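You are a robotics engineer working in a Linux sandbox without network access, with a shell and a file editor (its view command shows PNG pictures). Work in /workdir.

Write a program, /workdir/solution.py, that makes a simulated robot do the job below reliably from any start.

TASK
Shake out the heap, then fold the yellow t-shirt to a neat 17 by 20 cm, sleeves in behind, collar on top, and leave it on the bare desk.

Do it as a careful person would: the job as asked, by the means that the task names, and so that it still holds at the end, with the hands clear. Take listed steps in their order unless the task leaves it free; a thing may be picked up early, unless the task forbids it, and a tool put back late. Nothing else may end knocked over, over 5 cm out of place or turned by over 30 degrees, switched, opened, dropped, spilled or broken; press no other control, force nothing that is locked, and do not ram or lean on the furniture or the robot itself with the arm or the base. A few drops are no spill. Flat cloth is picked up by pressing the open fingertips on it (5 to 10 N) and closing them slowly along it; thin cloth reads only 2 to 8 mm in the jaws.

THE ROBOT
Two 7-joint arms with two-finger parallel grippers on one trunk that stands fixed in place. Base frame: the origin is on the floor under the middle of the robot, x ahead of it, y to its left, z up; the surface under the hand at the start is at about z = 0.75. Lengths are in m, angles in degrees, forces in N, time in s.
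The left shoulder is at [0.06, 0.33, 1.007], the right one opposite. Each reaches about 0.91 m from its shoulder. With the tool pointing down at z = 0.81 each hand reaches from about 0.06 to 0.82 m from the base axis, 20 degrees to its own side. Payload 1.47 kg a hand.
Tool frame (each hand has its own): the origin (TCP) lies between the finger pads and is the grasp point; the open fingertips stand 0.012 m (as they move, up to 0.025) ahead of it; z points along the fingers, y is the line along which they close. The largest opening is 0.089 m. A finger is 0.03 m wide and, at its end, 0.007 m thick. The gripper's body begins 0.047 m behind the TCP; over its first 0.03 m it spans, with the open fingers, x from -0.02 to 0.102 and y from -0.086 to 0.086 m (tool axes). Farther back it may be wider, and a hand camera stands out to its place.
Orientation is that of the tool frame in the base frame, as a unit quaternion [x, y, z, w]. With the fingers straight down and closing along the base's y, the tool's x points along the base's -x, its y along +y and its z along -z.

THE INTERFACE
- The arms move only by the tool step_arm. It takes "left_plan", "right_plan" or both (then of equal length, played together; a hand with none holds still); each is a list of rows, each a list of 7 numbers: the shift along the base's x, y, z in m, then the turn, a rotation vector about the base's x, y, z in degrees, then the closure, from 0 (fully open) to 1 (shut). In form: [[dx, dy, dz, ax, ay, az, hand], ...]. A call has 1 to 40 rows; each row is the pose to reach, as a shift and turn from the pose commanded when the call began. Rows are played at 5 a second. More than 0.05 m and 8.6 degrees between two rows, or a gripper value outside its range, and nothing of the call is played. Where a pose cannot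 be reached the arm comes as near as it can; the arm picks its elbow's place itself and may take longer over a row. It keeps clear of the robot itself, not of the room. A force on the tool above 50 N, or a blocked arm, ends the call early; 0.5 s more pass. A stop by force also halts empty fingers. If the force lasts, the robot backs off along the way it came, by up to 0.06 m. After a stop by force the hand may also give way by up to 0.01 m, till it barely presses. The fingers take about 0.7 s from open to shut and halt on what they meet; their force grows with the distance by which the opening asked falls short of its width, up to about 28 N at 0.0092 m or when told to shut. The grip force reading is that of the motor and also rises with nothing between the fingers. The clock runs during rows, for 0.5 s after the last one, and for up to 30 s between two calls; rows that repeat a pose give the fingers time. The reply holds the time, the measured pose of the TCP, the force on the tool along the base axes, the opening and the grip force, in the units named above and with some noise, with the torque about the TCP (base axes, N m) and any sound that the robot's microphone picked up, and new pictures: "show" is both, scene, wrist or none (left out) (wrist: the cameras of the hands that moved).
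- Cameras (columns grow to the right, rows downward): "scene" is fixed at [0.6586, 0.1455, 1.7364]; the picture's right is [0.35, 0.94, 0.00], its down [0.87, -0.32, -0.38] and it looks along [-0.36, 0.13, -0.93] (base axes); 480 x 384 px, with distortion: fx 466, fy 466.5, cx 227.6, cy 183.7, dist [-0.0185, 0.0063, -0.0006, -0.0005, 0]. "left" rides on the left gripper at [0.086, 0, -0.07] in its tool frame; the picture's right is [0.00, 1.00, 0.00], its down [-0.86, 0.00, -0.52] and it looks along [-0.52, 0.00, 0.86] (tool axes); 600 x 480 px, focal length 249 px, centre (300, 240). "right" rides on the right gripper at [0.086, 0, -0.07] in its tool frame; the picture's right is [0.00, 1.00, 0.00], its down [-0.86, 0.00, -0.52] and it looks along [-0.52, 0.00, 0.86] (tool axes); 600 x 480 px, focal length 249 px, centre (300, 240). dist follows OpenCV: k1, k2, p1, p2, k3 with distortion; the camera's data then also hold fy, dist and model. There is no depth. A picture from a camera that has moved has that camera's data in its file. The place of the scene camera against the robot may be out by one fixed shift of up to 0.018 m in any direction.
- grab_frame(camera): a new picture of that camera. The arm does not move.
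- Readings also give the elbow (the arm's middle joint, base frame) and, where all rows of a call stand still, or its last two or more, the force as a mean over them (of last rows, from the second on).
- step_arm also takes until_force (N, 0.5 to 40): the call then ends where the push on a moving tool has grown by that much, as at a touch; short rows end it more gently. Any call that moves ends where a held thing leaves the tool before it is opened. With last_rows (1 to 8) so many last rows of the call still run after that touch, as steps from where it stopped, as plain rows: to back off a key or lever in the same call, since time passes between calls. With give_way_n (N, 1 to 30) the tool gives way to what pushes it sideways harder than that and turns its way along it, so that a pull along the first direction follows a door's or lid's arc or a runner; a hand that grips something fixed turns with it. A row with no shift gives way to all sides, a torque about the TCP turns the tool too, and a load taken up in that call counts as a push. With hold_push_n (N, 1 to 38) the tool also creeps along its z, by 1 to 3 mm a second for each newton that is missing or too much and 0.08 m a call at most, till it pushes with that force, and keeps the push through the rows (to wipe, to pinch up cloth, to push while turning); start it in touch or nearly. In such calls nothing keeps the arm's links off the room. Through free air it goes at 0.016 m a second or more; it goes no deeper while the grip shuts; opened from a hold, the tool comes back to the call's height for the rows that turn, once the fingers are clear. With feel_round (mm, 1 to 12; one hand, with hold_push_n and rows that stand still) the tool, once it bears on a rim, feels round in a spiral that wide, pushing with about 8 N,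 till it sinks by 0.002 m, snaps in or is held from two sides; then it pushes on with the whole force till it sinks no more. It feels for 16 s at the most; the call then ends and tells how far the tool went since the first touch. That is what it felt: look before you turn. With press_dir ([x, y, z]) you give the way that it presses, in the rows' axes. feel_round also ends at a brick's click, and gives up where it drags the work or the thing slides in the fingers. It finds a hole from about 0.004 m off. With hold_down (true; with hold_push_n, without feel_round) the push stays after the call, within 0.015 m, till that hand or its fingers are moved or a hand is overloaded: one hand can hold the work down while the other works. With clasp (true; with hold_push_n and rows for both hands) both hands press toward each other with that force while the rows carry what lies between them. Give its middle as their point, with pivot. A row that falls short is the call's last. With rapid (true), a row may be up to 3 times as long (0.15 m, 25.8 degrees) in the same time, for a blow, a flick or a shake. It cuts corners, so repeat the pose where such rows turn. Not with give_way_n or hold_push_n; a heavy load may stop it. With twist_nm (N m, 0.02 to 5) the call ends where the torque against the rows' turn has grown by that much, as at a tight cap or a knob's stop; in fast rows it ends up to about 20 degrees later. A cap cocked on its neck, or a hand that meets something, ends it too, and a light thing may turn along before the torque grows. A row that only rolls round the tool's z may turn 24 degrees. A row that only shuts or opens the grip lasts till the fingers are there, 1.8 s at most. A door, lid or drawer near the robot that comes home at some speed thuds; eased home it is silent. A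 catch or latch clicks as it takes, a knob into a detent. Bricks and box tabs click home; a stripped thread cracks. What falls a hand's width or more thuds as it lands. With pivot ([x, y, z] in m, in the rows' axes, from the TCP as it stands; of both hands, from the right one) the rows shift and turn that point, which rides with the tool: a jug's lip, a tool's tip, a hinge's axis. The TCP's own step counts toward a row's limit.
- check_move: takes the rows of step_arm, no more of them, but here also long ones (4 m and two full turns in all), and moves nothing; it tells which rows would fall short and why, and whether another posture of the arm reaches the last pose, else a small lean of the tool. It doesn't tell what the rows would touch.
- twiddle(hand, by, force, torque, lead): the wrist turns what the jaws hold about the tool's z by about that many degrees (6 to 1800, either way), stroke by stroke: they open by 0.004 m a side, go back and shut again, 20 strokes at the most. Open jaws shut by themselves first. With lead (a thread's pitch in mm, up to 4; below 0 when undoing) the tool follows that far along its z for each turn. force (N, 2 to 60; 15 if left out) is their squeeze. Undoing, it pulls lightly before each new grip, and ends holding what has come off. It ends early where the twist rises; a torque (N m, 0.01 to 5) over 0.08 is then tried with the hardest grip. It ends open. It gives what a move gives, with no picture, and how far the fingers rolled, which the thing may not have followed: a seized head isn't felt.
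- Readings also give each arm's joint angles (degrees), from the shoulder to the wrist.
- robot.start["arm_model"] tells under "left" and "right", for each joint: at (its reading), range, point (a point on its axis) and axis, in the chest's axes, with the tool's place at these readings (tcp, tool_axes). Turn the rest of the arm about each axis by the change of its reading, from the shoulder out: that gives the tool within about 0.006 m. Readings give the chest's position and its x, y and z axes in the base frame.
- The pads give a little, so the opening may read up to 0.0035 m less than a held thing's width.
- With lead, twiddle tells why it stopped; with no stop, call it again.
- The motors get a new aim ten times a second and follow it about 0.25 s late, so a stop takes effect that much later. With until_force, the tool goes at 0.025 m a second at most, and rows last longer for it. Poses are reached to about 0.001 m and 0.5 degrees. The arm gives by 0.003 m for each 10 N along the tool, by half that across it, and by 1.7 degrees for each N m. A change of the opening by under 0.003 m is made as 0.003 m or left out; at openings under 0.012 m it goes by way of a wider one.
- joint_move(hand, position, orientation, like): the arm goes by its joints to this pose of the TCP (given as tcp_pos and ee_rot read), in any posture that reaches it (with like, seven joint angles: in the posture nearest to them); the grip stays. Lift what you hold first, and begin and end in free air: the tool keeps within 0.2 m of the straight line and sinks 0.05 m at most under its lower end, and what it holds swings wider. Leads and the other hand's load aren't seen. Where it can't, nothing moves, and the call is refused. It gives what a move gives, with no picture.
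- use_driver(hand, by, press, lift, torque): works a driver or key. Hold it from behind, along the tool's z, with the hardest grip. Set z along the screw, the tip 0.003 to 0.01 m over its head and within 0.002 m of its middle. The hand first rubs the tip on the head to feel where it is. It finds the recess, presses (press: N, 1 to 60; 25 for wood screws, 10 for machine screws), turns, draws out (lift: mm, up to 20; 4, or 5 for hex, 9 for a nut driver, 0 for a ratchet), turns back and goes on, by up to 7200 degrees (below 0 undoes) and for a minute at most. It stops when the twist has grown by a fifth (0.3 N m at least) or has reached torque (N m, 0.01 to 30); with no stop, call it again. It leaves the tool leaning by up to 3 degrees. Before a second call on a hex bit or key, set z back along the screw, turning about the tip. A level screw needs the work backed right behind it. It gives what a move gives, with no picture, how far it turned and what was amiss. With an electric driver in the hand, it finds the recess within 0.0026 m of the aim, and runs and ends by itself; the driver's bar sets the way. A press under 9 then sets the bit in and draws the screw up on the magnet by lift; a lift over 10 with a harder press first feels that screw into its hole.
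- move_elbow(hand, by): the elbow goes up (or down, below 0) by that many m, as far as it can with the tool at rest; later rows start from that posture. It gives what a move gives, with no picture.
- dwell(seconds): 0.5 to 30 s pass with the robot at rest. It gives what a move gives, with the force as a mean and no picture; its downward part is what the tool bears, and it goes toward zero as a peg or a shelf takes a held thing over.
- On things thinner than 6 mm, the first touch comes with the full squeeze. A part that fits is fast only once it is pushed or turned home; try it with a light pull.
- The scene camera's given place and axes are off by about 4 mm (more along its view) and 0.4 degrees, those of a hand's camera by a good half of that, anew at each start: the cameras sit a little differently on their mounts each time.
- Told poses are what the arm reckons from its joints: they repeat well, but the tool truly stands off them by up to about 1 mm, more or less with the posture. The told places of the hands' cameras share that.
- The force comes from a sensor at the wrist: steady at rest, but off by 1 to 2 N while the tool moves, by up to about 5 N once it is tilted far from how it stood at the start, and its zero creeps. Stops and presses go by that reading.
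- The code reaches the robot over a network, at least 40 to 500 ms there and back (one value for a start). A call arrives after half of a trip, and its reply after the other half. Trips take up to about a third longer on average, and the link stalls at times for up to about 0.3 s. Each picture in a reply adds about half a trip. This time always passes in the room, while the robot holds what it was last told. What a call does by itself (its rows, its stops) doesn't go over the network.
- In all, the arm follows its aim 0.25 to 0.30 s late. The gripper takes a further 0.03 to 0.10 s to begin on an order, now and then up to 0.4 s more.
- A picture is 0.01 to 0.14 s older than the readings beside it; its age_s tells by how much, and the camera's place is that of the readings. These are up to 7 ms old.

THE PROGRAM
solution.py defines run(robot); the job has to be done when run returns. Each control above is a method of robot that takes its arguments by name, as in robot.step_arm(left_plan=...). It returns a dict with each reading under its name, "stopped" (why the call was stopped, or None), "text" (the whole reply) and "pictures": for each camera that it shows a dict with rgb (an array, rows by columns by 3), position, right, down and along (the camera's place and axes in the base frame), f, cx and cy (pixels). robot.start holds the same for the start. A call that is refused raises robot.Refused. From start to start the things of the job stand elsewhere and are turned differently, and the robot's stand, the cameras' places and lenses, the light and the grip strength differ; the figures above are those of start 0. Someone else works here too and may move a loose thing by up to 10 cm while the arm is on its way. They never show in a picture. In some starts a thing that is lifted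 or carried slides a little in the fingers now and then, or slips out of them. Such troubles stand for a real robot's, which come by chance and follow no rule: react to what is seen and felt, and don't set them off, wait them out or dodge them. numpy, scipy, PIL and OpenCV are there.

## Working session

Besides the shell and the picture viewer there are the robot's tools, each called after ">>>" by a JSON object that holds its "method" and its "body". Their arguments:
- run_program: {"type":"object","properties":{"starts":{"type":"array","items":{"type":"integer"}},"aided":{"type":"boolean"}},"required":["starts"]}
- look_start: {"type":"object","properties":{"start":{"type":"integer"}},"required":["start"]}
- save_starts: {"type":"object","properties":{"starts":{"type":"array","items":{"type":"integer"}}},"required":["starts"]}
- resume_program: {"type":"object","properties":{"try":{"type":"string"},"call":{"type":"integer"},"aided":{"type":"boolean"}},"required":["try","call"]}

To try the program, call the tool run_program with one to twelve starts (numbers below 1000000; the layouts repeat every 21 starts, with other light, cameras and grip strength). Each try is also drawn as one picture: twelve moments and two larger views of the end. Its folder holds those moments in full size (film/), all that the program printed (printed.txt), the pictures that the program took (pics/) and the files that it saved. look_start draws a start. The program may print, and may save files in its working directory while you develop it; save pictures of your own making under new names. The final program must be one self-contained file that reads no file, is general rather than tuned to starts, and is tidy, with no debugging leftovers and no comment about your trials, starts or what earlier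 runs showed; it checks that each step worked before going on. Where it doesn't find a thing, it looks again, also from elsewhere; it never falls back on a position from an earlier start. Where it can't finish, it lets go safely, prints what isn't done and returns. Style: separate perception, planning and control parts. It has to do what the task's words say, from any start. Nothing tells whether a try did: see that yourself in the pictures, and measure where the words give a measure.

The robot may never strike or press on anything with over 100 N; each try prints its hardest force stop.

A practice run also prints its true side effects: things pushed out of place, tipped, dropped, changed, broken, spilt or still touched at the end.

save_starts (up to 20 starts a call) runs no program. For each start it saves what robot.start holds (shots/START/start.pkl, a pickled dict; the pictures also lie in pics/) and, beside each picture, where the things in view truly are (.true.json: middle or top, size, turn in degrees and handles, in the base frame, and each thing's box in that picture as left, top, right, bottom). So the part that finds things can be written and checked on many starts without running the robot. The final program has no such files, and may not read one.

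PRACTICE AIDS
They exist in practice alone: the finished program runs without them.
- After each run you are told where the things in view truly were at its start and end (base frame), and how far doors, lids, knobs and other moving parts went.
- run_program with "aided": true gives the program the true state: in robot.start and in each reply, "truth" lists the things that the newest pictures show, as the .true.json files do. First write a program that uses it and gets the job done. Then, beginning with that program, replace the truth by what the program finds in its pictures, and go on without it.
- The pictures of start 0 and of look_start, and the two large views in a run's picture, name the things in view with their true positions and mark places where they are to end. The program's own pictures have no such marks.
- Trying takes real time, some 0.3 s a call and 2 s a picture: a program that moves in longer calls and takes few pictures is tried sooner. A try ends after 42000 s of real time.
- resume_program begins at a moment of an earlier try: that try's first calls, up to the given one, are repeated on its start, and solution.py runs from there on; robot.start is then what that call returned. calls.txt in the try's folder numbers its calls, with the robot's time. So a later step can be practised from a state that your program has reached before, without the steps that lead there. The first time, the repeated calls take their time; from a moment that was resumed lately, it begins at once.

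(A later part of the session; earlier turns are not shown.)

```bash
cd /workdir; cat src/e_job.py
```

```text
class Handler:
    """What the hands do with cloth: look, pinch, shake, stretch, turn over, slide, let go."""

    def __init__(self, hands, plan):
        self.hands, self.plan = hands, plan

    def park_left(self):
        """The left arm is drawn back by its joints, which keeps its elbow turned away from the wall."""
        here, park = self.hands.pose('left'), self.plan.park('left')
        if np.linalg.norm(here.tip - park.tip) > 0.02:
            if here.height < 0.22:
                self.hands.move(self.rise(['left'], 0.24 - here.height))
            self.hands.straighten('left', park, 12)

    def travel(self, goals, grip=None, clear=()):
        """Takes free hands to their goals over everything that is on the desk, and parks the hands in clear."""
        if 'left' in clear:
            self.park_left()
        goals = {**{hand: self.plan.park(hand) for hand in clear}, **goals}
        lift, approach = {}, dict(goals)
        for hand, goal in goals.items():
            here = self.hands.pose(hand)
            if np.linalg.norm((here.tip - goal.tip)[:2]) < 0.03:
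                continue
            room = self.plan.desk.clearance(np.linspace(here.tip, goal.tip, 12))
            height = 0.09 if room.min() > min(0.13, room[0], room[-1]) - 0.01 else THINGS_HEIGHT + 0.02
            for pose, stage in ((here, lift), (goal, approach)):
                if pose.height < height - 0.02:
                    stage[hand] = self.plan.toward(hand, above(pose.tip, height), pose.yaw, pose.tilt, 0.015)
        self.hands.move(*([lift] if lift else []), approach, goals, grip=grip, stride=0.048)

    def view(self, hand, xy, height, clear=(), thickness=0.003):
        pose = self.plan.look(hand, xy, height)
        self.travel({hand: pose}, OPEN, clear)
        for arm in (hand, *clear):
            self.hands.keep_upright(arm)
        return find_cloth(TopView(self.hands.picture(hand), thickness), self.plan.desk.surround)

    def look(self, xy, height=0.4, thickness=0.003):
        """The whole shirt as seen from over it; it is sought along the desk if it is not near xy."""
        desk = self.plan.desk
        elsewhere = [np.array([(desk.near + desk.far) / 2, desk.left - back]) for back in (0.5, 0.2, 0.8)]
        for _ in range(5):
            cloth = self.view('left', xy, height, ['right'], thickness)
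            if cloth is not None and (cloth.whole or np.linalg.norm(cloth.centre - xy) < 0.04 < height - 0.35):
                return cloth
            if cloth is None and not elsewhere:
                break
            xy, height = elsewhere.pop(0) if cloth is None else cloth.centre, 0.42
        raise Lost('the shirt is not to be seen on the desk')

    def check_hold(self, hands):
        if not all(self.hands.holds(hand) for hand in hands):
            raise Setback('a hand holds no cloth')

    def pinch(self, poses, inward, opening=0.035, clear=()):
        """Presses the open fingertips on the cloth and closes them along it; one that gets none tries farther in."""
        wide, narrow = closure(opening), closure(0.013)
        for _ in range(3):
            self.travel({hand: pose.shifted(0.025 * UP) for hand, pose in poses.items()}, wide, clear)
            for hand, pose in poses.items():
                if not self.hands.move({hand: pose.shifted(-0.01 * UP)}, until_force=3, stride=0.014):
                    raise Setback('the fingers felt no desk')
            self.hands.step({hand: [[0] * 6 + [grip] for grip in ((wide + narrow) / 2, narrow)] for hand in poses},
                            hold_push_n=7)
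            self.hands.step({hand: [[0, 0, rise, 0, 0, 0, SHUT] for rise in (0.004, 0.005)] for hand in poses})
            poses = {hand: pose.shifted(np.r_[0.007 * unit(inward - pose.tip[:2]), 0])
                     for hand, pose in poses.items() if not self.hands.holds(hand)}
            if not poses:
                return
            clear = ()
        raise Setback('the fingers got no hold of the cloth')

    def rise(self, hands, by, shift=(0, 0)):
        poses = {hand: self.hands.pose(hand) for hand in hands}
        return {hand: self.plan.toward(hand, p.tip + (*shift, by), p.yaw, p.tilt, 0.015) for hand, p in poses.items()}

    def let_go(self, hands, opening=0.03, sweep=None):
        self.hands.move({hand: self.hands.pose(hand) for hand in hands}, grip=closure(opening))
        if sweep is not None:
            with contextlib.suppress(Setback):
                self.hands.move(self.rise(hands, 0.003, sweep), stride=0.02)
        self.hands.move(self.rise(hands, 0.07), stride=0.035)

    def shake(self, hands, ahead=0.0):
        jerk, rest = [ahead, 0, -0.1, 0, 0, 0, SHUT], [0] * 6 + [SHUT]
        self.hands.step({hand: [jerk, rest, jerk] + 4 * [rest] for hand in hands}, rapid=True)
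        self.check_hold(hands)

    def stretch(self, lie, along, height, span, limit):
        """Moves the hands apart till the cloth between them pulls; gives their distance."""
        poses = self.plan.pair(lie, along, height, span + 0.04)

        def pull_at(distance, rows):
            tips = self.plan.pair(lie, along, height, distance)
            self.hands.move(*rows * [{hand: poses[hand]._replace(tip=tips[hand].tip) for hand in HANDS}])
            self.check_hold(HANDS)
            return (self.hands.force('left') - self.hands.force('right'))[:2] @ lie.across / 2
        slack = pull_at(span, 3)
        while span < limit:
            span += 0.012
            if pull_at(span, 2) - slack > 0.9:
                break
        return span

    def lay(self, track):
        self.hands.move(*3 * track[:1])
        self.hands.move(*track[1:], stride=0.045)
        self.let_go(HANDS)

    def lay_over(self, track, sweep):
        """Carries a held edge along a track and strokes it on a little while letting go."""
        hands = list(track[0])
        with contextlib.suppress(Setback):
            self.hands.move(*track, stride=0.03)
        self.let_go(hands, 0.022, sweep * unit((track[-1][hands[0]].tip - track[0][hands[0]].tip)[:2]))

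    def touch(self, pose, opening, force):
        """Brings the left hand's fingertips down on the cloth till they press with a force."""
        self.travel({'left': pose.shifted(0.055 * UP)}, closure(opening))
        self.hands.move({'left': pose.shifted(-0.015 * UP)}, until_force=force, stride=0.014)

    def pat(self, pose):
        self.touch(pose, 0.075, 3)
        self.hands.move(self.rise(['left'], 0.065))

    def smooth(self, pose, way):
        """One finger holds the cloth down while the other is opened along it."""
        self.touch(pose, 0.02, 1)
        self.hands.step({'left': [[*(0.6 * (opening - 0.02) * way), 0.002 - 0.012 * (opening / FULL_OPENING) ** 2,
                                   0, 0, 0, closure(opening)] for opening in np.linspace(0.03, FULL_OPENING, 7)]})
        self.hands.move(self.rise(['left'], 0.08))

    def slide(self, xy, shift):
        """Moves the whole shirt along the desk under the left hand's fingertips."""
        self.touch(self.plan.touching('left', xy + shift)['left'].shifted((*-shift, 0)), 0.03, 1.5)
        self.hands.move({'left': self.hands.pose('left').shifted((*shift, 0))}, stride=0.015,
                        hold_push_n=3, press_dir=[0, 0, -1])
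        self.hands.move(self.rise(['left'], 0.08))

    def put_down(self):
        """Frees the hands; cloth that hangs in them is first taken over the desk and lowered."""
        holding = [hand for hand in HANDS if self.hands.holds(hand)]
        poses = [self.hands.pose(hand) for hand in holding]
        if any(pose.height > 0.06 or self.plan.desk.inset(pose.tip) < 0 for pose in poses):
            middle = self.plan.sheet_end.spread((-0.12, 0))
            apart = np.linalg.norm(poses[0].tip - poses[-1].tip) / 2
            for height in (max(0.3, poses[0].height), 0.1):
                tips = {hand: above(middle + (0, SIDE[hand] * apart), height) for hand in holding}
                goals = self.plan.both(tips) if len(tips) > 1 else {
                    holding[0]: self.plan.pose(holding[0], tips[holding[0]]),
                    other(holding[0]): self.plan.park(other(holding[0]))}
                with contextlib.suppress(*self.hands.troubles):
                    self.hands.move(goals)
        self.hands.step({hand: [[0] * 6 + [min(self.hands.grip[hand], closure(0.04))]] for hand in HANDS})
        for hand in HANDS:
            with contextlib.suppress(*self.hands.troubles):
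                self.hands.move(self.rise([hand], max(0, 0.2 - self.hands.pose(hand).height)))


# ---------------------------------------------------------------- the job

WIDTH, LENGTH, TOLERANCE = 0.17, 0.20, 0.02
MOST_STEPS, MOST_FOLDINGS = 30, 3


def survey(hands):
    """Looks along the desk with the left hand's camera till the shirt and the desk's edges are found."""
    hands.raise_straight(0.36)
    y = min(hands.pose('left').tip[1], 0.4) - 0.04
    hands.straighten('right', Pose(np.array([0.35, -0.36, 1.1]), 0, 10))
    hands.straighten('left', Pose(np.array([0.42, y, 1.2]), 0, 20))
    views = [TopView(hands.picture('left'))]
    cloth, reach = find_cloth(views[0]), Reach(y + 0.15)
    for x, aside in ((0.55, -0.2), (0.68, -0.1), (0.4, -0.1), (0.55, -0.4)):
        if cloth is None:
            hands.move({'left': reach.look('left', np.array([x, y + aside]), 0.44)})
            views.append(TopView(hands.picture('left')))
            cloth = find_cloth(views[-1])
    if cloth is None:
        raise Lost('the shirt is not to be seen')
    reach = Reach(max(reach.wall, cloth.centre[1] + 0.1))
    for count, shift in enumerate(((0.05, -0.5), (0.05, -0.2), (-0.05, -0.1), (0.17, -0.1))):
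        with contextlib.suppress(Setback):
            hands.move({'left': reach.look('left', cloth.centre + shift, 0.44)}, stride=0.048)
        views.append(TopView(hands.picture('left')))
        edges = find_edges(views, cloth) if count else [None]
        if None not in edges:
            return Desk(views, cloth, *edges), cloth
    raise Lost("the desk's edges are not to be seen")


class Job:
    """Looks at the shirt and takes the step that its state calls for, till it is folded."""

    def __init__(self, robot):
        self.hands = Hands(robot)
        desk, cloth = survey(self.hands)
        self.plan = Planner(desk)
        self.handler = Handler(self.hands, self.plan)
        self.place = cloth.centre
        self.tried, self.steps, self.foldings = [], [], 0
        self.sided = False      # whether the last holds were chosen so as to lay the shirt on its front

    def run(self):
        """Gives what is amiss at the end, or None."""
        fault = 'the shirt is not spread out'
        for _ in range(MOST_STEPS):
            if not fault or self.foldings == MOST_FOLDINGS:
                break
            try:
                step, *arguments = self.choose(Sheet(self.handler.look(self.place), not self.sided))
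                self.steps = [step] if step == self.shake_out else self.steps + [step]
                fault = step(*arguments)
            except self.hands.troubles as trouble:
                print('Setback:', trouble)
                fault, self.sided = 'the shirt is not folded', False
                self.handler.put_down()
        return fault

    def choose(self, sheet):
        """The next step and its arguments; no way of spreading the shirt is tried more than twice running."""
        cloth, lie, hem = sheet.cloth, sheet.lie, sheet.hem
        self.place = cloth.centre
        self.sided = sheet.front_up is not None
        if self.steps and hem and hem.along @ self.plan.spot.along > 0.8 and not sheet.hem_front_up():
            if sheet.lies_open() and self.plan.suits(hem):
                return self.fold, cloth, hem
            tries = 2 if sheet.sleeves_out() else 1
            if self.steps[-tries:] != tries * [self.draw_out] and self.plan.margin(self.plan.hem_holds(hem)) > -0.022:
                return self.draw_out, cloth, hem
            lie = lie or hem
        if self.steps and lie and self.steps.count(self.lay_by_sleeves) < 3:
            sleeves = {side: cloth.just_inside(lie.place(SLEEVE_HOLD * (1, side))) for side in (-1, 1)}
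            is_front_up = unit(sleeves[1] - sleeves[-1])[1] > 0 if sheet.front_up is None else sheet.front_up
            holds = {hand: sleeves[side_for(hand, is_front_up)] for hand in HANDS}
            if (unit(holds['left'] - holds['right'])[1] > 0.3
                    and self.plan.margin(self.plan.touching_both(holds)) > -0.022):
                return self.lay_by_sleeves, holds
        return self.shake_out, *self.plan.first_hold(self.corners(sheet), self.tried)

    @staticmethod
    def corners(sheet):
        """(hand, place, cost) for picking the shirt up; cheap are those that will lay it on its front."""
        cloth, lie = sheet.cloth, sheet.lie
        choices = [(hand, xy, share) for hand in HANDS for xy, share in jutting_corners(cloth)]
        if lie is not None and sheet.front_up is not None:
            choices += [(hand, cloth.just_inside(lie.place((0.262, 0.21 * side_for(hand, sheet.front_up)))), -0.4)
                        for hand in HANDS]
        if sheet.hem:
            choices += [(hand, sheet.hem.spread((0.016, 0.13 * side_for(hand, sheet.hem_front_up()))), -0.45)
                        for hand in HANDS]
        return choices

    def shake_out(self, hand, xy):
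        """Lifts and shakes the shirt by a corner, gives its far end to the other hand and lays it down stretched."""
        plan, handler, end = self.plan, self.handler, self.plan.sheet_end
        self.tried = self.tried[-2:] + [xy]
        handler.pinch(plan.touching(hand, xy), self.place, clear=[other(hand)])
        self.hands.move(handler.rise([hand], 0.3, (0, -0.04 * SIDE[hand])))
        for turns_left in (2, 1, 0):
            middle, free = plan.trail_middle[hand], other(hand)
            if free == 'left':
                handler.park_left()
            self.hands.move({hand: plan.pose(hand, above(middle + (0, 0.05 * SIDE[hand]), 0.56), tilt=20),
                             free: plan.park(free)})
            handler.shake([hand])
            self.hands.move(*plan.trail(hand), stride=0.045)
            self.place = middle
            cloth = handler.view(free, middle - (0, 0.13 * SIDE[hand]), 0.33)
            handler.check_hold([hand])
            if cloth is None:
                raise Setback("the shirt's free end is not to be seen")
            held = self.hands.pose(hand).tip[:2]
            far_end = inside_of(cloth, cloth.outline[np.argmax(np.linalg.norm(cloth.outline - held, axis=1))])
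            handler.pinch(plan.touching(free, far_end), held)
            span = max(0.2, np.linalg.norm(far_end - held) - 0.04)
            self.hands.move(handler.rise([free], 0.06), plan.pair(end, -0.12, 0.2, span))
            span = handler.stretch(end, -0.12, 0.42, span, 0.46)
            if span > 0.36 or not turns_left:
                break
            self.hands.move({hand: self.hands.pose(hand)}, grip=OPEN)
            hand = free
        handler.shake(HANDS, 0.04)
        handler.lay(plan.laying(end, 0.26, span))
        self.place = end.spread((-0.12, 0))
        return 'the shirt is not spread out'

    def lay_by_sleeves(self, holds):
        """Shakes the shirt by both sleeves and lays it on its front, the hem away from the robot."""
        plan, handler, end = self.plan, self.handler, self.plan.sleeves_end
        handler.pinch(plan.touching_both(holds), self.place)
        self.hands.move(plan.both({hand: above(xy, 0.2) for hand, xy in holds.items()}))
        span = min(np.linalg.norm(holds['left'] - holds['right']), 2 * SLEEVE_HOLD[1]) - 0.04
        span = handler.stretch(end, -0.1, 0.48, max(0.22, span), 2 * SLEEVE_HOLD[1] + 0.04)
        handler.shake(HANDS, 0.04)
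        handler.lay(plan.laying(end, SLEEVE_HOLD[0], span))
        self.place = end.spread((-0.13, 0))
        return 'the shirt is not spread out'

    def draw_out(self, cloth, hem):
        """Opens the collar and the sleeves by lifting the hem, and draws the shirt out flat."""
        plan, handler = self.plan, self.handler
        handler.pinch(plan.hem_holds(hem), hem.middle, 0.03)
        tipping, spot = plan.tipping(hem, topmost(cloth, hem, 0))
        self.hands.move(handler.rise(HANDS, 0.04), *tipping)
        handler.check_hold(HANDS)
        self.hands.move(*plan.drawing_out(spot))
        handler.let_go(HANDS)
        self.place = spot.middle
        return 'the shirt is not folded'

    def fold(self, cloth, lie):
        self.foldings += 1
        return self.finish(self.fold_across(*self.fold_sides(cloth, lie)))

    def fold_sides(self, cloth, lie):
        """Turns the sleeves and then the lower sides in over the back, till all four stay there."""
        flaps, turned = [(flap, side) for flap in (sleeve_fold, hem_fold) for side in (-1, 1)], set()
        for _ in range(9):
            ways = ((flap, side, flap(cloth, lie, side, (flap, side) in turned)) for flap, side in flaps)
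            flap, side, way = next((way for way in ways if way[2]), (None, None, None))
            if way is None:
                return cloth, centred(cloth, lie)
            cloth, lie = self.fold_flap(cloth, lie, side, *way)
            turned.add((flap, side))
        raise Setback('a side of the shirt does not stay folded')

    def fold_flap(self, cloth, lie, side, start, end):
        _, hand, yaw = self.plan.side_fold(lie, side, start, end)
        start, end = (lie.spread(np.multiply(own, (1, side))) for own in (start, end))
        pose = self.plan.touching(hand, start, yaw)[hand]
        tips = arc(pose.tip + 0.006 * UP, pose.tip[:2] + end - start, pose.height + 0.016)
        try:
            self.handler.pinch({hand: pose}, end, 0.03, [other(hand)])
            self.handler.lay_over(self.plan.carry(hand, tips, yaw, pose.tilt), 0.015)
        except Setback as trouble:
            print('Setback:', trouble)
            self.handler.let_go([hand])
        after = self.handler.look(lie.middle, 0.32)
        return after, follow(cloth, lie, after, lambda _, across: side * across < 0, lie)

    def fold_across(self, cloth, lie):
        """Turns the collar half over onto the hem half, with both hands."""
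        plan, handler = self.plan, self.handler
        lack = 0.042 - plan.desk.inset(lie.spread(shoulders(cloth, lie))).min()
        if lack > 0.01:
            handler.slide(lie.spread((0.1, 0)), -lack * lie.along)
            cloth = handler.look(lie.middle - lack * lie.along, 0.32)
            lie = centred(cloth, lie)
        holds = shoulders(cloth, lie)
        poses = plan.at_shoulders(lie, holds)
        apart = {hand: np.r_[-0.05 * SIDE[hand] * lie.across, 0.11] for hand in HANDS}
        handler.travel({hand: pose.shifted(apart[hand]) for hand, pose in poses.items()})
        handler.pinch(poses, lie.middle, COLLAR_OPENING)
        holds[:, 0] -= COLLAR_OPENING / 2
        drawn = plan.drawn(lie, holds)
        self.hands.move({hand: pose.shifted(0.015 * UP) for hand, pose in poses.items()},
                        *plan.collar_raising(drawn, holds), stride=0.03)
        handler.check_hold(HANDS)
        lie = hem_half(self.hands.picture('left'), cloth, lie, drawn)
        holds[:, 0] -= np.clip(drawn.own(lie.spread(holds * (0, 1)))[:, 0], -0.025, 0.025)
        handler.lay_over(plan.collar_laying(lie, holds), 0.045)
        self.hands.move({hand: self.hands.pose(hand).shifted(apart[hand]) for hand in HANDS})
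        self.place = lie.spread((0.08, 0))
        return lie

    def finish(self, lie):
        """Makes the folded shirt lie flat and well inside the bare desk; gives what is amiss then, or None."""
        desk, patted = self.plan.desk, False
        for rounds_left in (3, 2, 1, 0):
            package = Package(self.handler.look(self.place, 0.3, 0.012), lie)
            self.place, placed = package.cloth.centre, desk.room_round(package.cloth.outline) > 0.01
            if (placed and patted and package.collar_on_top) or not rounds_left:
                break
            if placed:
                self.flatten(package)
                patted = True
            else:
                self.place = np.array([desk.near + 0.18, self.place[1]])
                self.handler.slide(package.cloth.centre, self.place - package.cloth.centre)
        return self.fault_of(package)

    def flatten(self, package):
        """Smooths a raised collar out and pats the folded shirt down from its fold to its collar."""
        plan, handler, lie = self.plan, self.handler, package.lie
        for across in () if package.collar_on_top else (-0.04, 0.04):
            with contextlib.suppress(Setback):
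                handler.smooth(plan.on_package(lie, (0.085, across), -90), -lie.along)
        for own in zip(np.linspace(package.length - 0.025, 0.025, 6), 3 * (-0.018, 0.018)):
            with contextlib.suppress(Setback):
                handler.pat(plan.on_package(lie, own))

    def fault_of(self, package):
        print(f'Folded to {100 * package.width:.1f} by {100 * package.length:.1f} cm.')
        if max(abs(package.width - WIDTH), abs(package.length - LENGTH)) > TOLERANCE or package.fullness < 0.85:
            return 'the folded shirt is not a neat 17 by 20 cm'
        if not package.collar_on_top:
            return 'the collar does not lie flat on top'
        if self.plan.desk.room_round(package.cloth.outline) < 0:
            return 'the folded shirt is not on the bare desk'
        return None


def run(robot):
    job = None
    try:
        job = Job(robot)
        fault = job.run()
    except (Lost, Setback, robot.Refused) as trouble:
        fault = str(trouble)
    if job is not None:
        with contextlib.suppress(*job.hands.troubles):
            job.handler.travel({}, OPEN, HANDS)
    print(f'Not done: {fault}.' if fault else 'Done: the shirt lies folded on the desk.')
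```

```bash
cd /workdir; cat src/b_fit.py
```

```text
# The flat shirt in its own axes: along it from the hem toward the collar, then across it.
HALF_OUTLINE = np.array([(0, 0.146), (0.208, 0.145), (0.197, 0.184), (0.27, 0.232), (0.338, 0.125),
                         (0.378, 0.046), (0.366, 0.02)])
OUTLINE = np.vstack([HALF_OUTLINE, HALF_OUTLINE[::-1] * (1, -1)])
SHIRT_MIDDLE = np.array([0.19, 0.0])
HEM, COLLAR = HALF_OUTLINE[0, 1], HALF_OUTLINE[:, 0].max()


def resample(polygon, count):
    closed = np.vstack([polygon, polygon[:1]])
    along = np.r_[0, np.cumsum(np.linalg.norm(np.diff(closed, axis=0), axis=1))]
    stations = np.linspace(0, along[-1], count, endpoint=False)
    return np.column_stack([np.interp(stations, along, closed[:, i]) for i in (0, 1)])


SHIRT_FIELD = DistanceField.of_polygon(OUTLINE)
SHIRT_RIM = resample(OUTLINE, 90)


class Lie:
    """How the shirt lies: place and heading of its main part, and at most one crease over which the rest is turned."""

    def __init__(self, numbers):
        self.numbers = np.asarray(numbers, float)
        self.middle = self.numbers[:2]
        self.along = direction(np.degrees(self.numbers[2]))
        self.across = left_of(self.along)
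        self.creased = len(numbers) > 3
        if self.creased:
            self.normal, self.offset = direction(np.degrees(self.numbers[3])), self.numbers[4]
        self.error = np.inf

    @classmethod
    def with_hem_at(cls, xy, degrees):
        """A flat lie from the middle of its hem and the heading of its collar."""
        return cls([*(xy + SHIRT_MIDDLE[0] * direction(degrees)), np.radians(degrees)])

    def shifted(self, by):
        return Lie([*(self.middle + by), self.numbers[2]])

    def beyond(self, xy):
        """How far a place on the desk lies past the crease."""
        return xy @ self.normal - self.offset if self.creased else np.full(np.shape(xy)[:-1], -np.inf)

    def mirrored(self, xy):
        return xy - 2 * self.beyond(xy)[..., None] * self.normal

    def spread(self, own):
        """Where a point of the shirt would lie with the crease opened."""
        return self.middle + (np.asarray(own) - SHIRT_MIDDLE) @ np.array([self.along, self.across])

    def place(self, own):
        xy = self.spread(own)
        return np.where(self.beyond(xy)[..., None] > 0, self.mirrored(xy), xy) if self.creased else xy

    def own(self, xy):
        return (xy - self.middle) @ np.array([self.along, self.across]).T + SHIRT_MIDDLE

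    def layers(self, xy):
        """Signed distances from a place on the desk to the main part and to the turned part."""
        main = SHIRT_FIELD(self.own(xy))
        return main, SHIRT_FIELD(self.own(self.mirrored(xy))) if self.creased else np.full(main.shape, np.inf)

    def misfit(self, rim, field):
        return np.r_[np.maximum(self.beyond(rim), np.minimum(*self.layers(rim))),
                     np.maximum(0, field(self.place(SHIRT_RIM)))]


def rated(fit):
    lie = Lie(fit.x)
    lie.error = float(np.sqrt(np.mean(fit.fun ** 2)))
    return lie


def first_guesses(cloth, rim, crease, count):
    """The best few places and headings of the shirt on a coarse grid, for one crease or none."""
    steps = np.arange(-0.16, 0.161, 0.02)
    middles = cloth.centre + np.stack(np.meshgrid(steps, steps), -1).reshape(-1, 2)
    sides = [rim[::2]]
    if crease:
        turned = Lie([0, 0, 0, *crease])
        middles = middles[turned.beyond(middles) < 0.01]
        sides = [rim[turned.beyond(rim) < -0.015][::2]]
        sides.append(turned.mirrored(sides[0]))
    guesses = []
    for angle in np.radians(np.arange(0, 360, 10)):
        lie = Lie([0, 0, angle])
        gaps = np.min([SHIRT_FIELD(lie.own(side - middles[:, None]), order=0) for side in sides], axis=0)
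        costs = np.minimum(np.abs(gaps), 0.04).mean(1)
        guesses.append((costs.min(), [*middles[costs.argmin()], angle, *crease]))
    return [numbers for _, numbers in sorted(guesses)[:count]]


def fit_lie(cloth, creased):
    """The lie of a flat or of a once creased shirt whose outline is nearest to the one seen."""
    rim = resample(cloth.outline, 110)
    creases = [()]
    if creased:
        hull = cv2.approxPolyDP(cv2.convexHull(rim.astype(np.float32)), 0.012, True)[:, 0].astype(float)
        sides = sorted(zip(hull, np.roll(hull, -1, 0)), key=lambda side: -np.linalg.norm(side[1] - side[0]))[:4]
        normals = [left_of(unit(b - a)) * np.sign(left_of(b - a) @ (a - cloth.centre)) for a, b in sides]
        creases = [(np.radians(heading(n)), (rim @ n).max() - 0.004) for n in normals]
    fits = [optimize.least_squares(lambda numbers: Lie(numbers).misfit(rim, cloth.field), guess, loss='cauchy',
                                   f_scale=0.01, x_scale=[1, 1, 5, 5, 1][:len(guess)], max_nfev=25)
            for crease in creases for guess in first_guesses(cloth, rim, crease, 6)]
    return rated(min(fits, key=lambda fit: fit.cost))


def fit_template(cloth, template, guesses):
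    """The lie near one of the guesses that brings points of the shirt's edge nearest to the outline seen."""
    fits = [optimize.least_squares(lambda numbers: cloth.field(Lie(numbers).spread(template)), guess, loss='soft_l1',
                                   f_scale=0.004, x_scale=[1, 1, 5]) for guess in guesses]
    return rated(min(fits, key=lambda fit: fit.cost))


def fit_hem(cloth):
    """The lie whose hem and lower sides fit the outline, whatever the rest of the shirt does."""
    side = np.linspace((0.015, HEM), (0.16, HEM), 12)
    template = np.vstack([side, side * (1, -1), np.linspace((0, 0.015 - HEM), (0, HEM - 0.015), 16)])
    guesses = []
    for angle in np.radians(np.arange(0, 360, 5)):
        lie = Lie([0, 0, angle])
        along, across = lie.own(cloth.outline).T
        lower = across[along < along.min() + 0.1]
        guess = [*lie.spread((along.min() + 0.004 + SHIRT_MIDDLE[0], (lower.min() + lower.max()) / 2)), angle]
        guesses.append((np.abs(cloth.field(Lie(guess).spread(template))).mean(), guess))
    return fit_template(cloth, template, [guess for _, guess in sorted(guesses)[:6]])


def seam_contrast(cloth, lie, radii, sweep):
    """How much darker than its sides the best matching arc near a seam of the collar is."""
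    angles = np.radians(np.linspace(-sweep, sweep, 31))
    normals = np.column_stack([-np.cos(angles), np.sin(angles)])
    steps = np.arange(-0.012, 0.0121, 0.001)
    arcs = (COLLAR, 0) + normals * radii + np.stack(np.meshgrid(steps, steps), -1).reshape(-1, 1, 2)
    outer, seam, inner = (ndimage.map_coordinates(
        cloth.view.light, np.moveaxis(to_cell(lie.place(arcs + aside * normals)), -1, 0), order=1)
        for aside in (0.005, 0, -0.005))
    return float(np.percentile(np.minimum(outer, inner) - seam, 30, axis=1).max())


def neckline_shows(cloth, lie):
    """Whether the deep neckline of the shirt's front is to be seen."""
    return seam_contrast(cloth, lie, (0.065, 0.056), 55) > 0.025


def front_up(cloth, lie, trust_back):
    """Whether the main part lies front up, told by the neckline; that of the back is the less certain sign."""
    turned = bool(lie.beyond(lie.spread((0.345, 0))) > 0)
    if neckline_shows(cloth, lie):
        return not turned
    if trust_back and seam_contrast(cloth, lie, (0.026, 0.06), 35) > 0.03:
        return turned
    return None


def outermost(cloth, lie, side, band):
    """(along, across) of the outline's point that lies farthest to one side within a band along the shirt."""
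    own = lie.own(cloth.outline) * (1, side)
    own = own[(own[:, 0] > band[0]) & (own[:, 0] < band[1])]
    if not len(own):
        raise Setback('the shirt does not lie as expected')
    return own[own[:, 1].argmax()]


def hem_corner(cloth, lie, side):
    own = lie.own(cloth.outline) * (1, side)
    return own[np.argmax(own[:, 1] - 0.6 * own[:, 0])]


def topmost(cloth, lie, across):
    """How far the cloth reaches toward the collar on a line along the shirt."""
    own = lie.own(cloth.outline)
    return own[np.abs(own[:, 1] - across) < 0.008, 0].max(initial=0)


def shoulders(cloth, lie):
    """Pinch places for the left and the right hand that take the shoulders with the flaps lying on them."""
    sides = [side * np.clip(outermost(cloth, lie, side, (0.29, 0.335))[1] - 0.011, 0.06, 0.085) for side in (-1, 1)]
    holds = np.array([(topmost(cloth, lie, across) - 0.02, across) for across in sides])
    if holds[:, 0].min() < 0.29:
        raise Setback('the collar end does not lie open')
    return holds


def follow(before, lie, cloth, kept, expected):
    """The lie after a move, from the part of the outline that kept its shape."""
    own = lie.own(resample(before.outline, 160))
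    return fit_template(cloth, own[kept(*own.T)], [expected.shifted(step * expected.along).numbers
                                                   for step in (-0.03, 0, 0.03)])


def hem_half(picture, before, lie, expected):
    """The lie of the half that stays on the desk while the collar half is held up; as expected if it is not plain."""
    along, across = np.moveaxis(expected.own(GRID), -1, 0)
    region = (along > -0.07) & (along < 0.13) & (np.abs(across) < 0.14)
    cloth = find_cloth(TopView(picture, 0.011), region, before.yellow)
    seen = cloth and follow(before, lie, cloth, lambda along, _: along < 0.09, expected)
    print('NOTE drawn', seen and ((expected.own(seen.spread((0, 0))) * 1e3).round(), round(heading(expected.own(expected.middle + seen.along) - SHIRT_MIDDLE)), round(seen.error * 1e3, 1)), 'draw', lie.own(expected.spread((0, 0)))[0].round(3))
    return seen if seen and seen.error < 0.008 and np.linalg.norm(seen.middle - expected.middle) < 0.05 else expected


def centred(cloth, lie):
    """The lie on the middle line of a shirt whose sides are folded in."""
    for _ in range(2):
        own = lie.own(cloth.points)
        stations = np.linspace(own[:, 0].min() + 0.04, own[:, 0].max() - 0.06, 14)
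        middles = [(cut.min() + cut.max()) / 2 for cut in (own[np.abs(own[:, 0] - s) < 0.005, 1] for s in stations)]
        slope, offset = np.polyfit(stations, middles, 1)
        hem = np.percentile(own[np.abs(own[:, 1] - offset) < 0.05, 0], 0.5)
        lie = Lie.with_hem_at(lie.spread((hem, offset + slope * hem)), heading(lie.along + slope * lie.across))
    return lie


class Sheet:
    """What a look at the shirt tells before the folding begins."""

    def __init__(self, cloth, trust_back):
        self.cloth, self.lie, self.hem, self.front_up = cloth, None, None, None
        if cloth.area < 0.05:
            return
        lie = min((fit_lie(cloth, creased) for creased in (False, True)), key=lambda fit: fit.error)
        hem = fit_hem(cloth)
        self.front_up = front_up(cloth, lie, trust_back)
        if lie.error < (0.0085 if self.front_up is None else 0.015):
            self.lie = lie
        if hem.error < 0.0065:
            self.hem = hem
            if self.lie is not None and self.front_up is None and self.lie.along @ hem.along > 0.9:
                self.front_up = self.hem_front_up() or None

    def hem_front_up(self):
        """Whether the part at the free hem lies front up."""
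        if self.lie is not None and self.front_up is not None:
            return self.front_up != bool(self.lie.beyond(self.lie.spread((0.02, 0))) > 0)
        return (self.hem.own(self.cloth.print_points)[:, 0] < 0.23).sum() * CELL ** 2 > 0.0002

    def sleeves_out(self):
        return min(outermost(self.cloth, self.hem, side, (0.18, 0.4))[1] for side in (-1, 1)) > 0.168

    def lies_open(self):
        """Whether neither the collar nor a shoulder is turned over, and neither sleeve is tucked under the body."""
        tops = [topmost(self.cloth, self.hem, side * across) - least for side in (-1, 1)
                for across, least in ((0, 0.35), (0.045, 0.358), (0.1, 0.333))]
        return self.cloth.area > 0.105 and self.sleeves_out() and min(tops) > 0


class Package:
    """The measures of the folded shirt; its lie begins at the end where the collar is."""

    def __init__(self, cloth, lie):
        view = cloth.view
        inked = (view.redness < np.median(view.redness[cloth.mask]) - 0.25) & (cloth.field.field < 0.018)
        cloth = Cloth(view, largest(morph(cloth.mask | inked, cv2.MORPH_CLOSE, 0.006)), inked)
        middle, sizes, angle = cv2.minAreaRect(cloth.outline.astype(np.float32))
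        quarters = round((heading(lie.along) - angle) / 90)
        self.length, self.width = sizes[::-1] if quarters % 2 else sizes
        along = direction(angle + 90 * quarters)
        self.cloth, self.lie = cloth, Lie.with_hem_at(middle - along * self.length / 2, heading(along))
        self.fullness = cloth.area / (self.length * self.width)
        tops = [Lie.with_hem_at(self.lie.spread((COLLAR + short, 0)), heading(-along)) for short in (0, 0.02, 0.04)]
        self.collar_on_top = any(seam_contrast(cloth, top, (0.065, half_width), 65) > 0.015
                                 for top in tops for half_width in np.arange(0.038, 0.063, 0.006))
```

```bash
cd /workdir; cat dev/build.sh dev/wrap.py dev/variants.py; echo ------; cat dev/devhook.py; echo -----; cat dev/t_body.py; echo ------; cat dev/t_clear.py; echo -----; cat dev/t_room.py; echo ----; cat dev/t_fake.py; ls runs | tail -15
```

```text
cd /workdir; cat src/a_head.py src/b_see.py src/b_fit.py src/c_plan.py src/d_ctl.py "$@" > solution.py


import sys; sys.path.insert(0,'/workdir/dev')
import devhook
_run=run
def run(robot): devhook.wrap(globals(),_run,robot)
import numpy as np
from devhook import log
LIMIT=650
def setup(G,n,run):
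    Job=G['Job']
    if run==30 and n in (651,654,665) and not hasattr(Job,'_fo'):
        Job._fo=Job.fault_of
        Job.fault_of=lambda s,p: Job._fo(s,p) or ('forced' if s.foldings==1 else None)
    return run
def resumed(G,job,run):
    pass
------
import time,os,pickle,traceback,builtins,numpy as np
T0=time.time()
def log(*a):
    with open('log.txt','a') as f: builtins.print(*a,file=f)
def startno(): return int(os.getcwd().split('start')[-1].split('_')[0])
def runno(): return int(os.path.basename(os.getcwd()).split('_')[0])
class Spy:
    """wraps robot, logs every call"""
    def __init__(s,r): s._r=r; s.start=r.start; s.Refused=r.Refused; s.truth={}; s.n=0; s._see(r.start)
    def _see(s,r):
        for t in r.get('truth') or []: s.truth[t['name']]=t
    @property
    def shirt(s): return s.truth.get('yellow t-shirt')
    def __getattr__(s,k):
        f=getattr(s._r,k)
        def g(**kw):
            r=f(**kw); s.n+=1; s._see(r)
            who=[x.name for x in traceback.extract_stack()[:-1] if x.filename.endswith('solution.py') or 'exp' in x.filename]
            if 'left_tcp_pos' in r and k!='grab_frame':
                log(f"#{s.n} [{time.time()-T0:.0f}] t={r['time_s']} {'/'.join(who[-4:-1])}",*[f"{h[0]}:{r[h+'_tcp_pos']} F{r[h+'_wrist_force']} w{r[h+'_gripper_width']} g{r[h+'_grip_force']} q{[round(x) for x in r[h+'_joint angles']]}" for h in ('left','right') if h+'_plan' in kw or kw.get('hand')==h])
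                ex=[l for l in r['text'].split('\n') if l.strip() and not l.startswith(('left_','right_','chest','time_s','left joints','right joints','hardest press','stops so far')) and 'as much as was asked' not in l]
                if ex: log('   TEXT',[e[:300] for e in ex])
            else:
                log(f"#{s.n} {k} {kw.get('camera')}")
            return r
        return g
def guard(f,robot):
    try: f(Spy(robot))
    except Exception: log(traceback.format_exc()); builtins.print('EXC',traceback.format_exc().strip().split('\n')[-1][:150])
CEN={0:(.515,.094),1:(.515,-.106),2:(.515,-.106),5:(.465,.244),7:(.615,.094),8:(.415,.194),10:(.715,-.106),11:(.515,.294),13:(.565,.144),14:(.515,-.006),15:(.565,-.056),16:(.565,-.056),17:(.665,-.056),18:(.565,-.106)}
def known_desk(G,n=None):
    cx,cy=CEN.get((startno() if n is None else n)%21,(.665,-.156)); D=G['Desk'].__new__(G['Desk']); D.near,D.far,D.left=cx-.223,cx+.223,cy+.64
    x,y=np.moveaxis(G['to_desk'](np.moveaxis(np.indices(G['GRID_SHAPE']),0,-1)),-1,0); u,v=x-D.near,y-cy
    D.surround=(x>D.near-.07)&(x<D.far+.02)&(y<D.left)
    t=(y>D.left)|(v<-.4)|((u>.285)&(v<-.08)); D.clearance=G['DistanceField'](t,G['GRID_CORNER'])
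    D.bareness=G['DistanceField'](t|((np.hypot(u-.425,v-.095)<.035)&(u<.44)),G['GRID_CORNER']); return D
class TimeUp(BaseException): pass
def wrap(G,run,robot):
    S=Spy(robot); st=dict(k=0,tag='survey'); Job,Handler,Hands=G['Job'],G['Handler'],G['Hands']
    import importlib,variants; importlib.reload(variants); log('VARIANT',variants.setup(G,startno(),runno()))
    if not hasattr(Hands,'_pic'):
        Hands._pic=Hands.picture; Job._orig={n:getattr(Job,n) for n in ('shake_out','lay_by_sleeves','draw_out','fold','fold_flap','fold_across','choose','fault_of')}
    def picture(self,hand):
        p=Hands._pic(self,hand); st['k']+=1
        pickle.dump((p,S.shirt,S.n),open(f"look{st['k']:02d}_{st['tag']}.pkl",'wb')); log('LOOK',st['k'],st['tag'],'call',S.n); return p
    Hands.picture=picture
    def patch(n):
        f=Job._orig[n]
        def g(self,*a):
            t=self.hands.reading['time_s']
            if n=='choose':
                s=a[0]; log('SHEET a%.0f'%(s.cloth.area*1e3),'lie',s.lie and round(s.lie.error*1e3,1),'hem',s.hem and round(s.hem.error*1e3,1),'front',s.front_up,'print %.0f'%(s.cloth.print_area*1e4))
                if t-robot.start['time_s']>variants.LIMIT: raise TimeUp
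            elif n=='fold_across':
                c,l=a; o=l.own(c.points); log('NOTE edges',*[ '/'.join('%.0f'%(1e3*x) for x in np.percentile(o[np.abs(o[:,0]-q)<.004,1],[0,100])) for q in np.arange(.02,.33,.05)]); log('STEP',n,t); st['tag']='X'
            elif n=='fault_of':
                log('PACKAGE',*['%s=%.3f'%(k[:4],v) for k,v in vars(a[0]).items() if k not in ('cloth','lie')])
            else:
                log('STEP',n,t,*[x for x in a if isinstance(x,(str,int))],*[np.round(x,3) for x in a if type(x)==tuple]); st['tag']={'shake_out':'S1','lay_by_sleeves':'S2','draw_out':'S3','fold':'F','fold_flap':'F','fold_across':'X'}[n]
            r=f(self,*a)
            if n=='fault_of': log('FAULT',r,t)
            return r
        setattr(Job,n,g)
    for n in Job._orig: patch(n)
    if robot.start['time_s']>1:
        G.setdefault('_survey',G['survey']); G['survey']=lambda hands:(known_desk(G),type('C',(),dict(centre=None)))
        if not hasattr(Job,'_init'): Job._init=Job.__init__
        def init(self,r):
            Job._init(self,r); self.place=self.plan.spot.middle; self.steps=[self.shake_out]; variants.resumed(G,self,runno())
        Job.__init__=init
    def quiet(*a):
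        if str(a[0]).startswith('NOTE'): return log(*a)
        log('PRINT',*a)
        if not str(a[0]).startswith('Setback'): builtins.print(*a)
    G['print']=quiet
    try: run(S)
    except TimeUp: log('TIMEUP'); builtins.print('time up')
    except Exception: log(traceback.format_exc()); builtins.print('EXC',traceback.format_exc().strip().split('\n')[-1][:150])
-----
import sys; sys.path[:0]=['.','dev']
from t_room import *
D,_=desk_of('runs/030_start651'); r=D.clearance(np.linspace((.35,-.36),(.68,.157),12)); print(r.round(2))
BALLS=np.array([(0,y,z,r) for z,half,r in((.005,.02,.022),(-.03,.048,.028),(-.06,.06,.028),(-.105,.015,.045)) for y in(-half,half)]+[(0,0,z,.045) for z in(-.07,-.16,-.21,-.255)]+[(.09,0,-.08,.028),(.07,0,-.125,.025)])
ims=[]
for n in (0,3,5,8,13,14):
    st=pickle.load(open(f'shots/{n}/start.pkl','rb')); pic=st['pictures']['scene']; pic={**pic,**{k:np.array(pic[k]) for k in('position','right','down','along')}}
    im=cv2.resize(np.clip(pic['rgb'][:,:,::-1]*1.3,0,255).astype(np.uint8),None,fx=1.3,fy=1.3,interpolation=cv2.INTER_CUBIC)
    for h in HANDS:
        M=ArmModel(st,h); tcp,R,P,A=M.forward(np.radians(st[h+'_joint angles'])); w=P[5]; back=A[4]*np.sign(A[4]@(P[3]-w))
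        if n==0: print(h,'wrist in tool',((w-tcp)@R).round(3),'elbow-wrist',np.linalg.norm(P[3]-w).round(3),'j6',A[5].round(2),'cross',unit(np.cross(R[:,2],back)).round(2))
        balls=[(tcp+R@b[:3],b[3],(0,255,0)) for b in BALLS]+[(w+t*back,.045,(0,0,255)) for t in(0,.1,.2)]+[(w+t*back+s*.07*A[5],.03,(255,0,0) if s>0 else (0,255,255)) for t in(0,.07) for s in(-1,1)]+[(P[3],.055,(255,0,255))]
        for c,r,col in balls:
            u,v=pixel_of(pic,c); d=(c-pic['position'])@pic['along']
            if d>.1: cv2.circle(im,(int(u*1.3),int(v*1.3)),int(1.3*r*pic['f']/d),col,1)
    ims.append(im)
mont(ims,'dev/m1.png',3,624,['']*6)
------
"""least distance of right-arm axis points to the true box, at the ends of calls"""
import sys; sys.path[:0]=['.','dev']
from t_room import *
st=pickle.load(open('shots/0/start.pkl','rb')); M=ArmModel(st,'right')
for d in sorted(sum([glob.glob(f'runs/{r}*') for r in sys.argv[1].split(',')],[])):
    n=int(d.split('start')[1]); F=DistanceField.of_polygon(box(n),1.0); out={}
    for l in open(d+'/log.txt'):
        m=re.match(r'#(\d+) \S+ t=(\S+) (\S+) .*r:(\[.*?\]).*?q(\[.*?\])',l)
        if not m: continue
        q=eval(m[5]); tcp,R,P,A=M.forward(np.radians(q)); w=P[5]
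        parts=dict(hand=tcp+HAND_HULL@R.T,wrist=np.array([w]),fore=w+np.outer([.06,.12,.18],A[4]*np.sign(A[4]@(P[3]-w))))
        for k,p in parts.items():
            g=np.hypot(np.maximum(0,F(p)),np.maximum(0,p[:,2]-.9)).min(); out.setdefault(k,[]).append((round(g*1e3),float(m[2]),m[3].split('/')[0][:9],q[2]))
    print(d[5:8],n,n%21,*[f'{k}{min(v)}' for k,v in out.items()])
-----
"""desk map from the survey looks, against the true box"""
import sys,glob,pickle,re; sys.path[:0]=['.','dev']
import solution as S; from solution import *; from devhook import CEN
from mont import mont
def box(n):
    cx,cy=CEN.get(n%21,(.665,-.156)); c=np.array([cx+.197,cy-.244]); a=direction(-93); return np.array([c+i*.157*a+j*.117*left_of(a) for i,j in((1,1),(1,-1),(-1,-1),(-1,1))])
def desk_of(d):
    V=[TopView(pickle.load(open(f,'rb'))[0]) for f in sorted(glob.glob(d+'/look*survey.pkl'))[:-1]]
    c=next(c for c in map(find_cloth,V) if c); return Desk(V,c,*find_edges(V,c)),V
if __name__=='__main__':
    ims=[];L=[]
    for d in sorted(glob.glob(f'runs/{sys.argv[1]}*')):
        n=int(d.split('start')[1]); D,V=desk_of(d); B=box(n); R=resample(B,200); R=R[(R[:,1]>-.55)]
        print(n,'box outside the map by',D.clearance(R).max().round(3),'corners',D.clearance(B).round(3))
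        im=V[1].rgb[:,:,::-1].copy(); im[(np.abs(D.clearance.field)<.003)]=(0,0,255); cv2.polylines(im,[to_cell(B)[:,::-1].astype(np.int32)],True,(0,255,0),1)
        ims.append(im[::-1,::-1][:,150:]); L.append(str(n))
    mont(ims,'dev/m1.png',4,470,L)
----
import sys,os,time; sys.path.insert(0,'/workdir/dev')
from fake import *
from solution import OUTLINE,Lie,resample,heading
R=resample(OUTLINE,300); O={n:getattr(S.Handler,n) for n in ('view','look','lay_over','slide','lay','let_go')}
def script(F):
    st=dict(n=0,own=R.copy(),lie=None)
    def view(h,hand,xy,height,clear=(),*a):
        if not clear:
            t=h.hands.pose(S.other(hand)).tip[:2]; d=np.array([0,S.SIDE[hand]*.38]); F.poly=np.array([t,t+d/2+(.07,0),t+d,t+d/2-(.07,0)])
        return O['view'](h,hand,xy,height,clear,*a)
    def let_go(h,hands,*a):
        O['let_go'](h,hands,*a); P=h.plan; st['n']+=1
        def creased(l): q=l.spread(R); b=l.beyond(q); cut=q-np.maximum(b,0)[:,None]*l.normal; return [cut,l.mirrored(q-np.minimum(b,0)[:,None]*l.normal)]
        if st['n']==1:
            e=P.sheet_end.spread((0,0)); F.poly=creased(Lie([e[0]+.05,e[1]-.01,np.radians(-55),np.pi,-e[0]+.02]))
        elif st['n']==2:
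            l=Lie.with_hem_at(P.sleeves_end.spread((-.255,0)),heading(P.sleeves_end.along)); F.poly=creased(Lie([*l.numbers,l.numbers[2],l.spread((.27,0))@l.along]))
        elif st['n']==3: st['lie']=P.spot; F.poly=P.spot.spread(R)
    def lay_over(h,track,*a):
        poses={k:h.hands.pose(k) for k in track[0]}
        O['lay_over'](h,track,*a); l=st['lie']; o=st['own']
        if len(poses)==2:
            c=np.mean([p.tip[:2] for p in track[-1].values()],0); F.poly=Lie.with_hem_at(c-.02*l.along,heading(l.along)).spread(np.clip(o,-1,(.2,1))); F.ink=c+.1*l.along+.02*np.array([(1,1),(1,-1),(-1,-1),(-1,1)]); return
        a,b=l.own(list(poses.values())[0].tip[:2]); m=(o[:,1]*b>0)&((o[:,0]>.17) if a>.15 else (o[:,0]<=.17)); o[m,1]=np.clip(o[m,1],-.087,.087); F.poly=l.spread(o)
    def slide(h,xy,shift): O['slide'](h,xy,shift); st['lie']=Lie(st['lie'].numbers+(*shift,0)); F.poly=F.poly+shift
    for f in (view,let_go,lay_over,slide): setattr(S.Handler,f.__name__,f)
for i,n in enumerate(map(int,sys.argv[1:])):
    d=f'/tmp/f/000_start{n+21*i}'; os.makedirs(d,exist_ok=True); os.chdir(d); open('log.txt','w')
    F=Fake(n); script(F); t=time.time()
    S.run(F); print(n,'sim %.0f cpu %.0f'%(F.r['time_s'],time.time()-t),F.faults[:4]); os.system('grep -E "^(STEP|PRINT Set)" log.txt | cut -d" " -f2 | tr "\\n" " "; echo; grep -A30 Traceback log.txt | tail -8')
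027_start649
028_start634
029_start605
030_start651
030_start653
030_start654
030_start656
030_start658
030_start659
030_start661
030_start662
030_start664
030_start665
030_start667
030_start670
```

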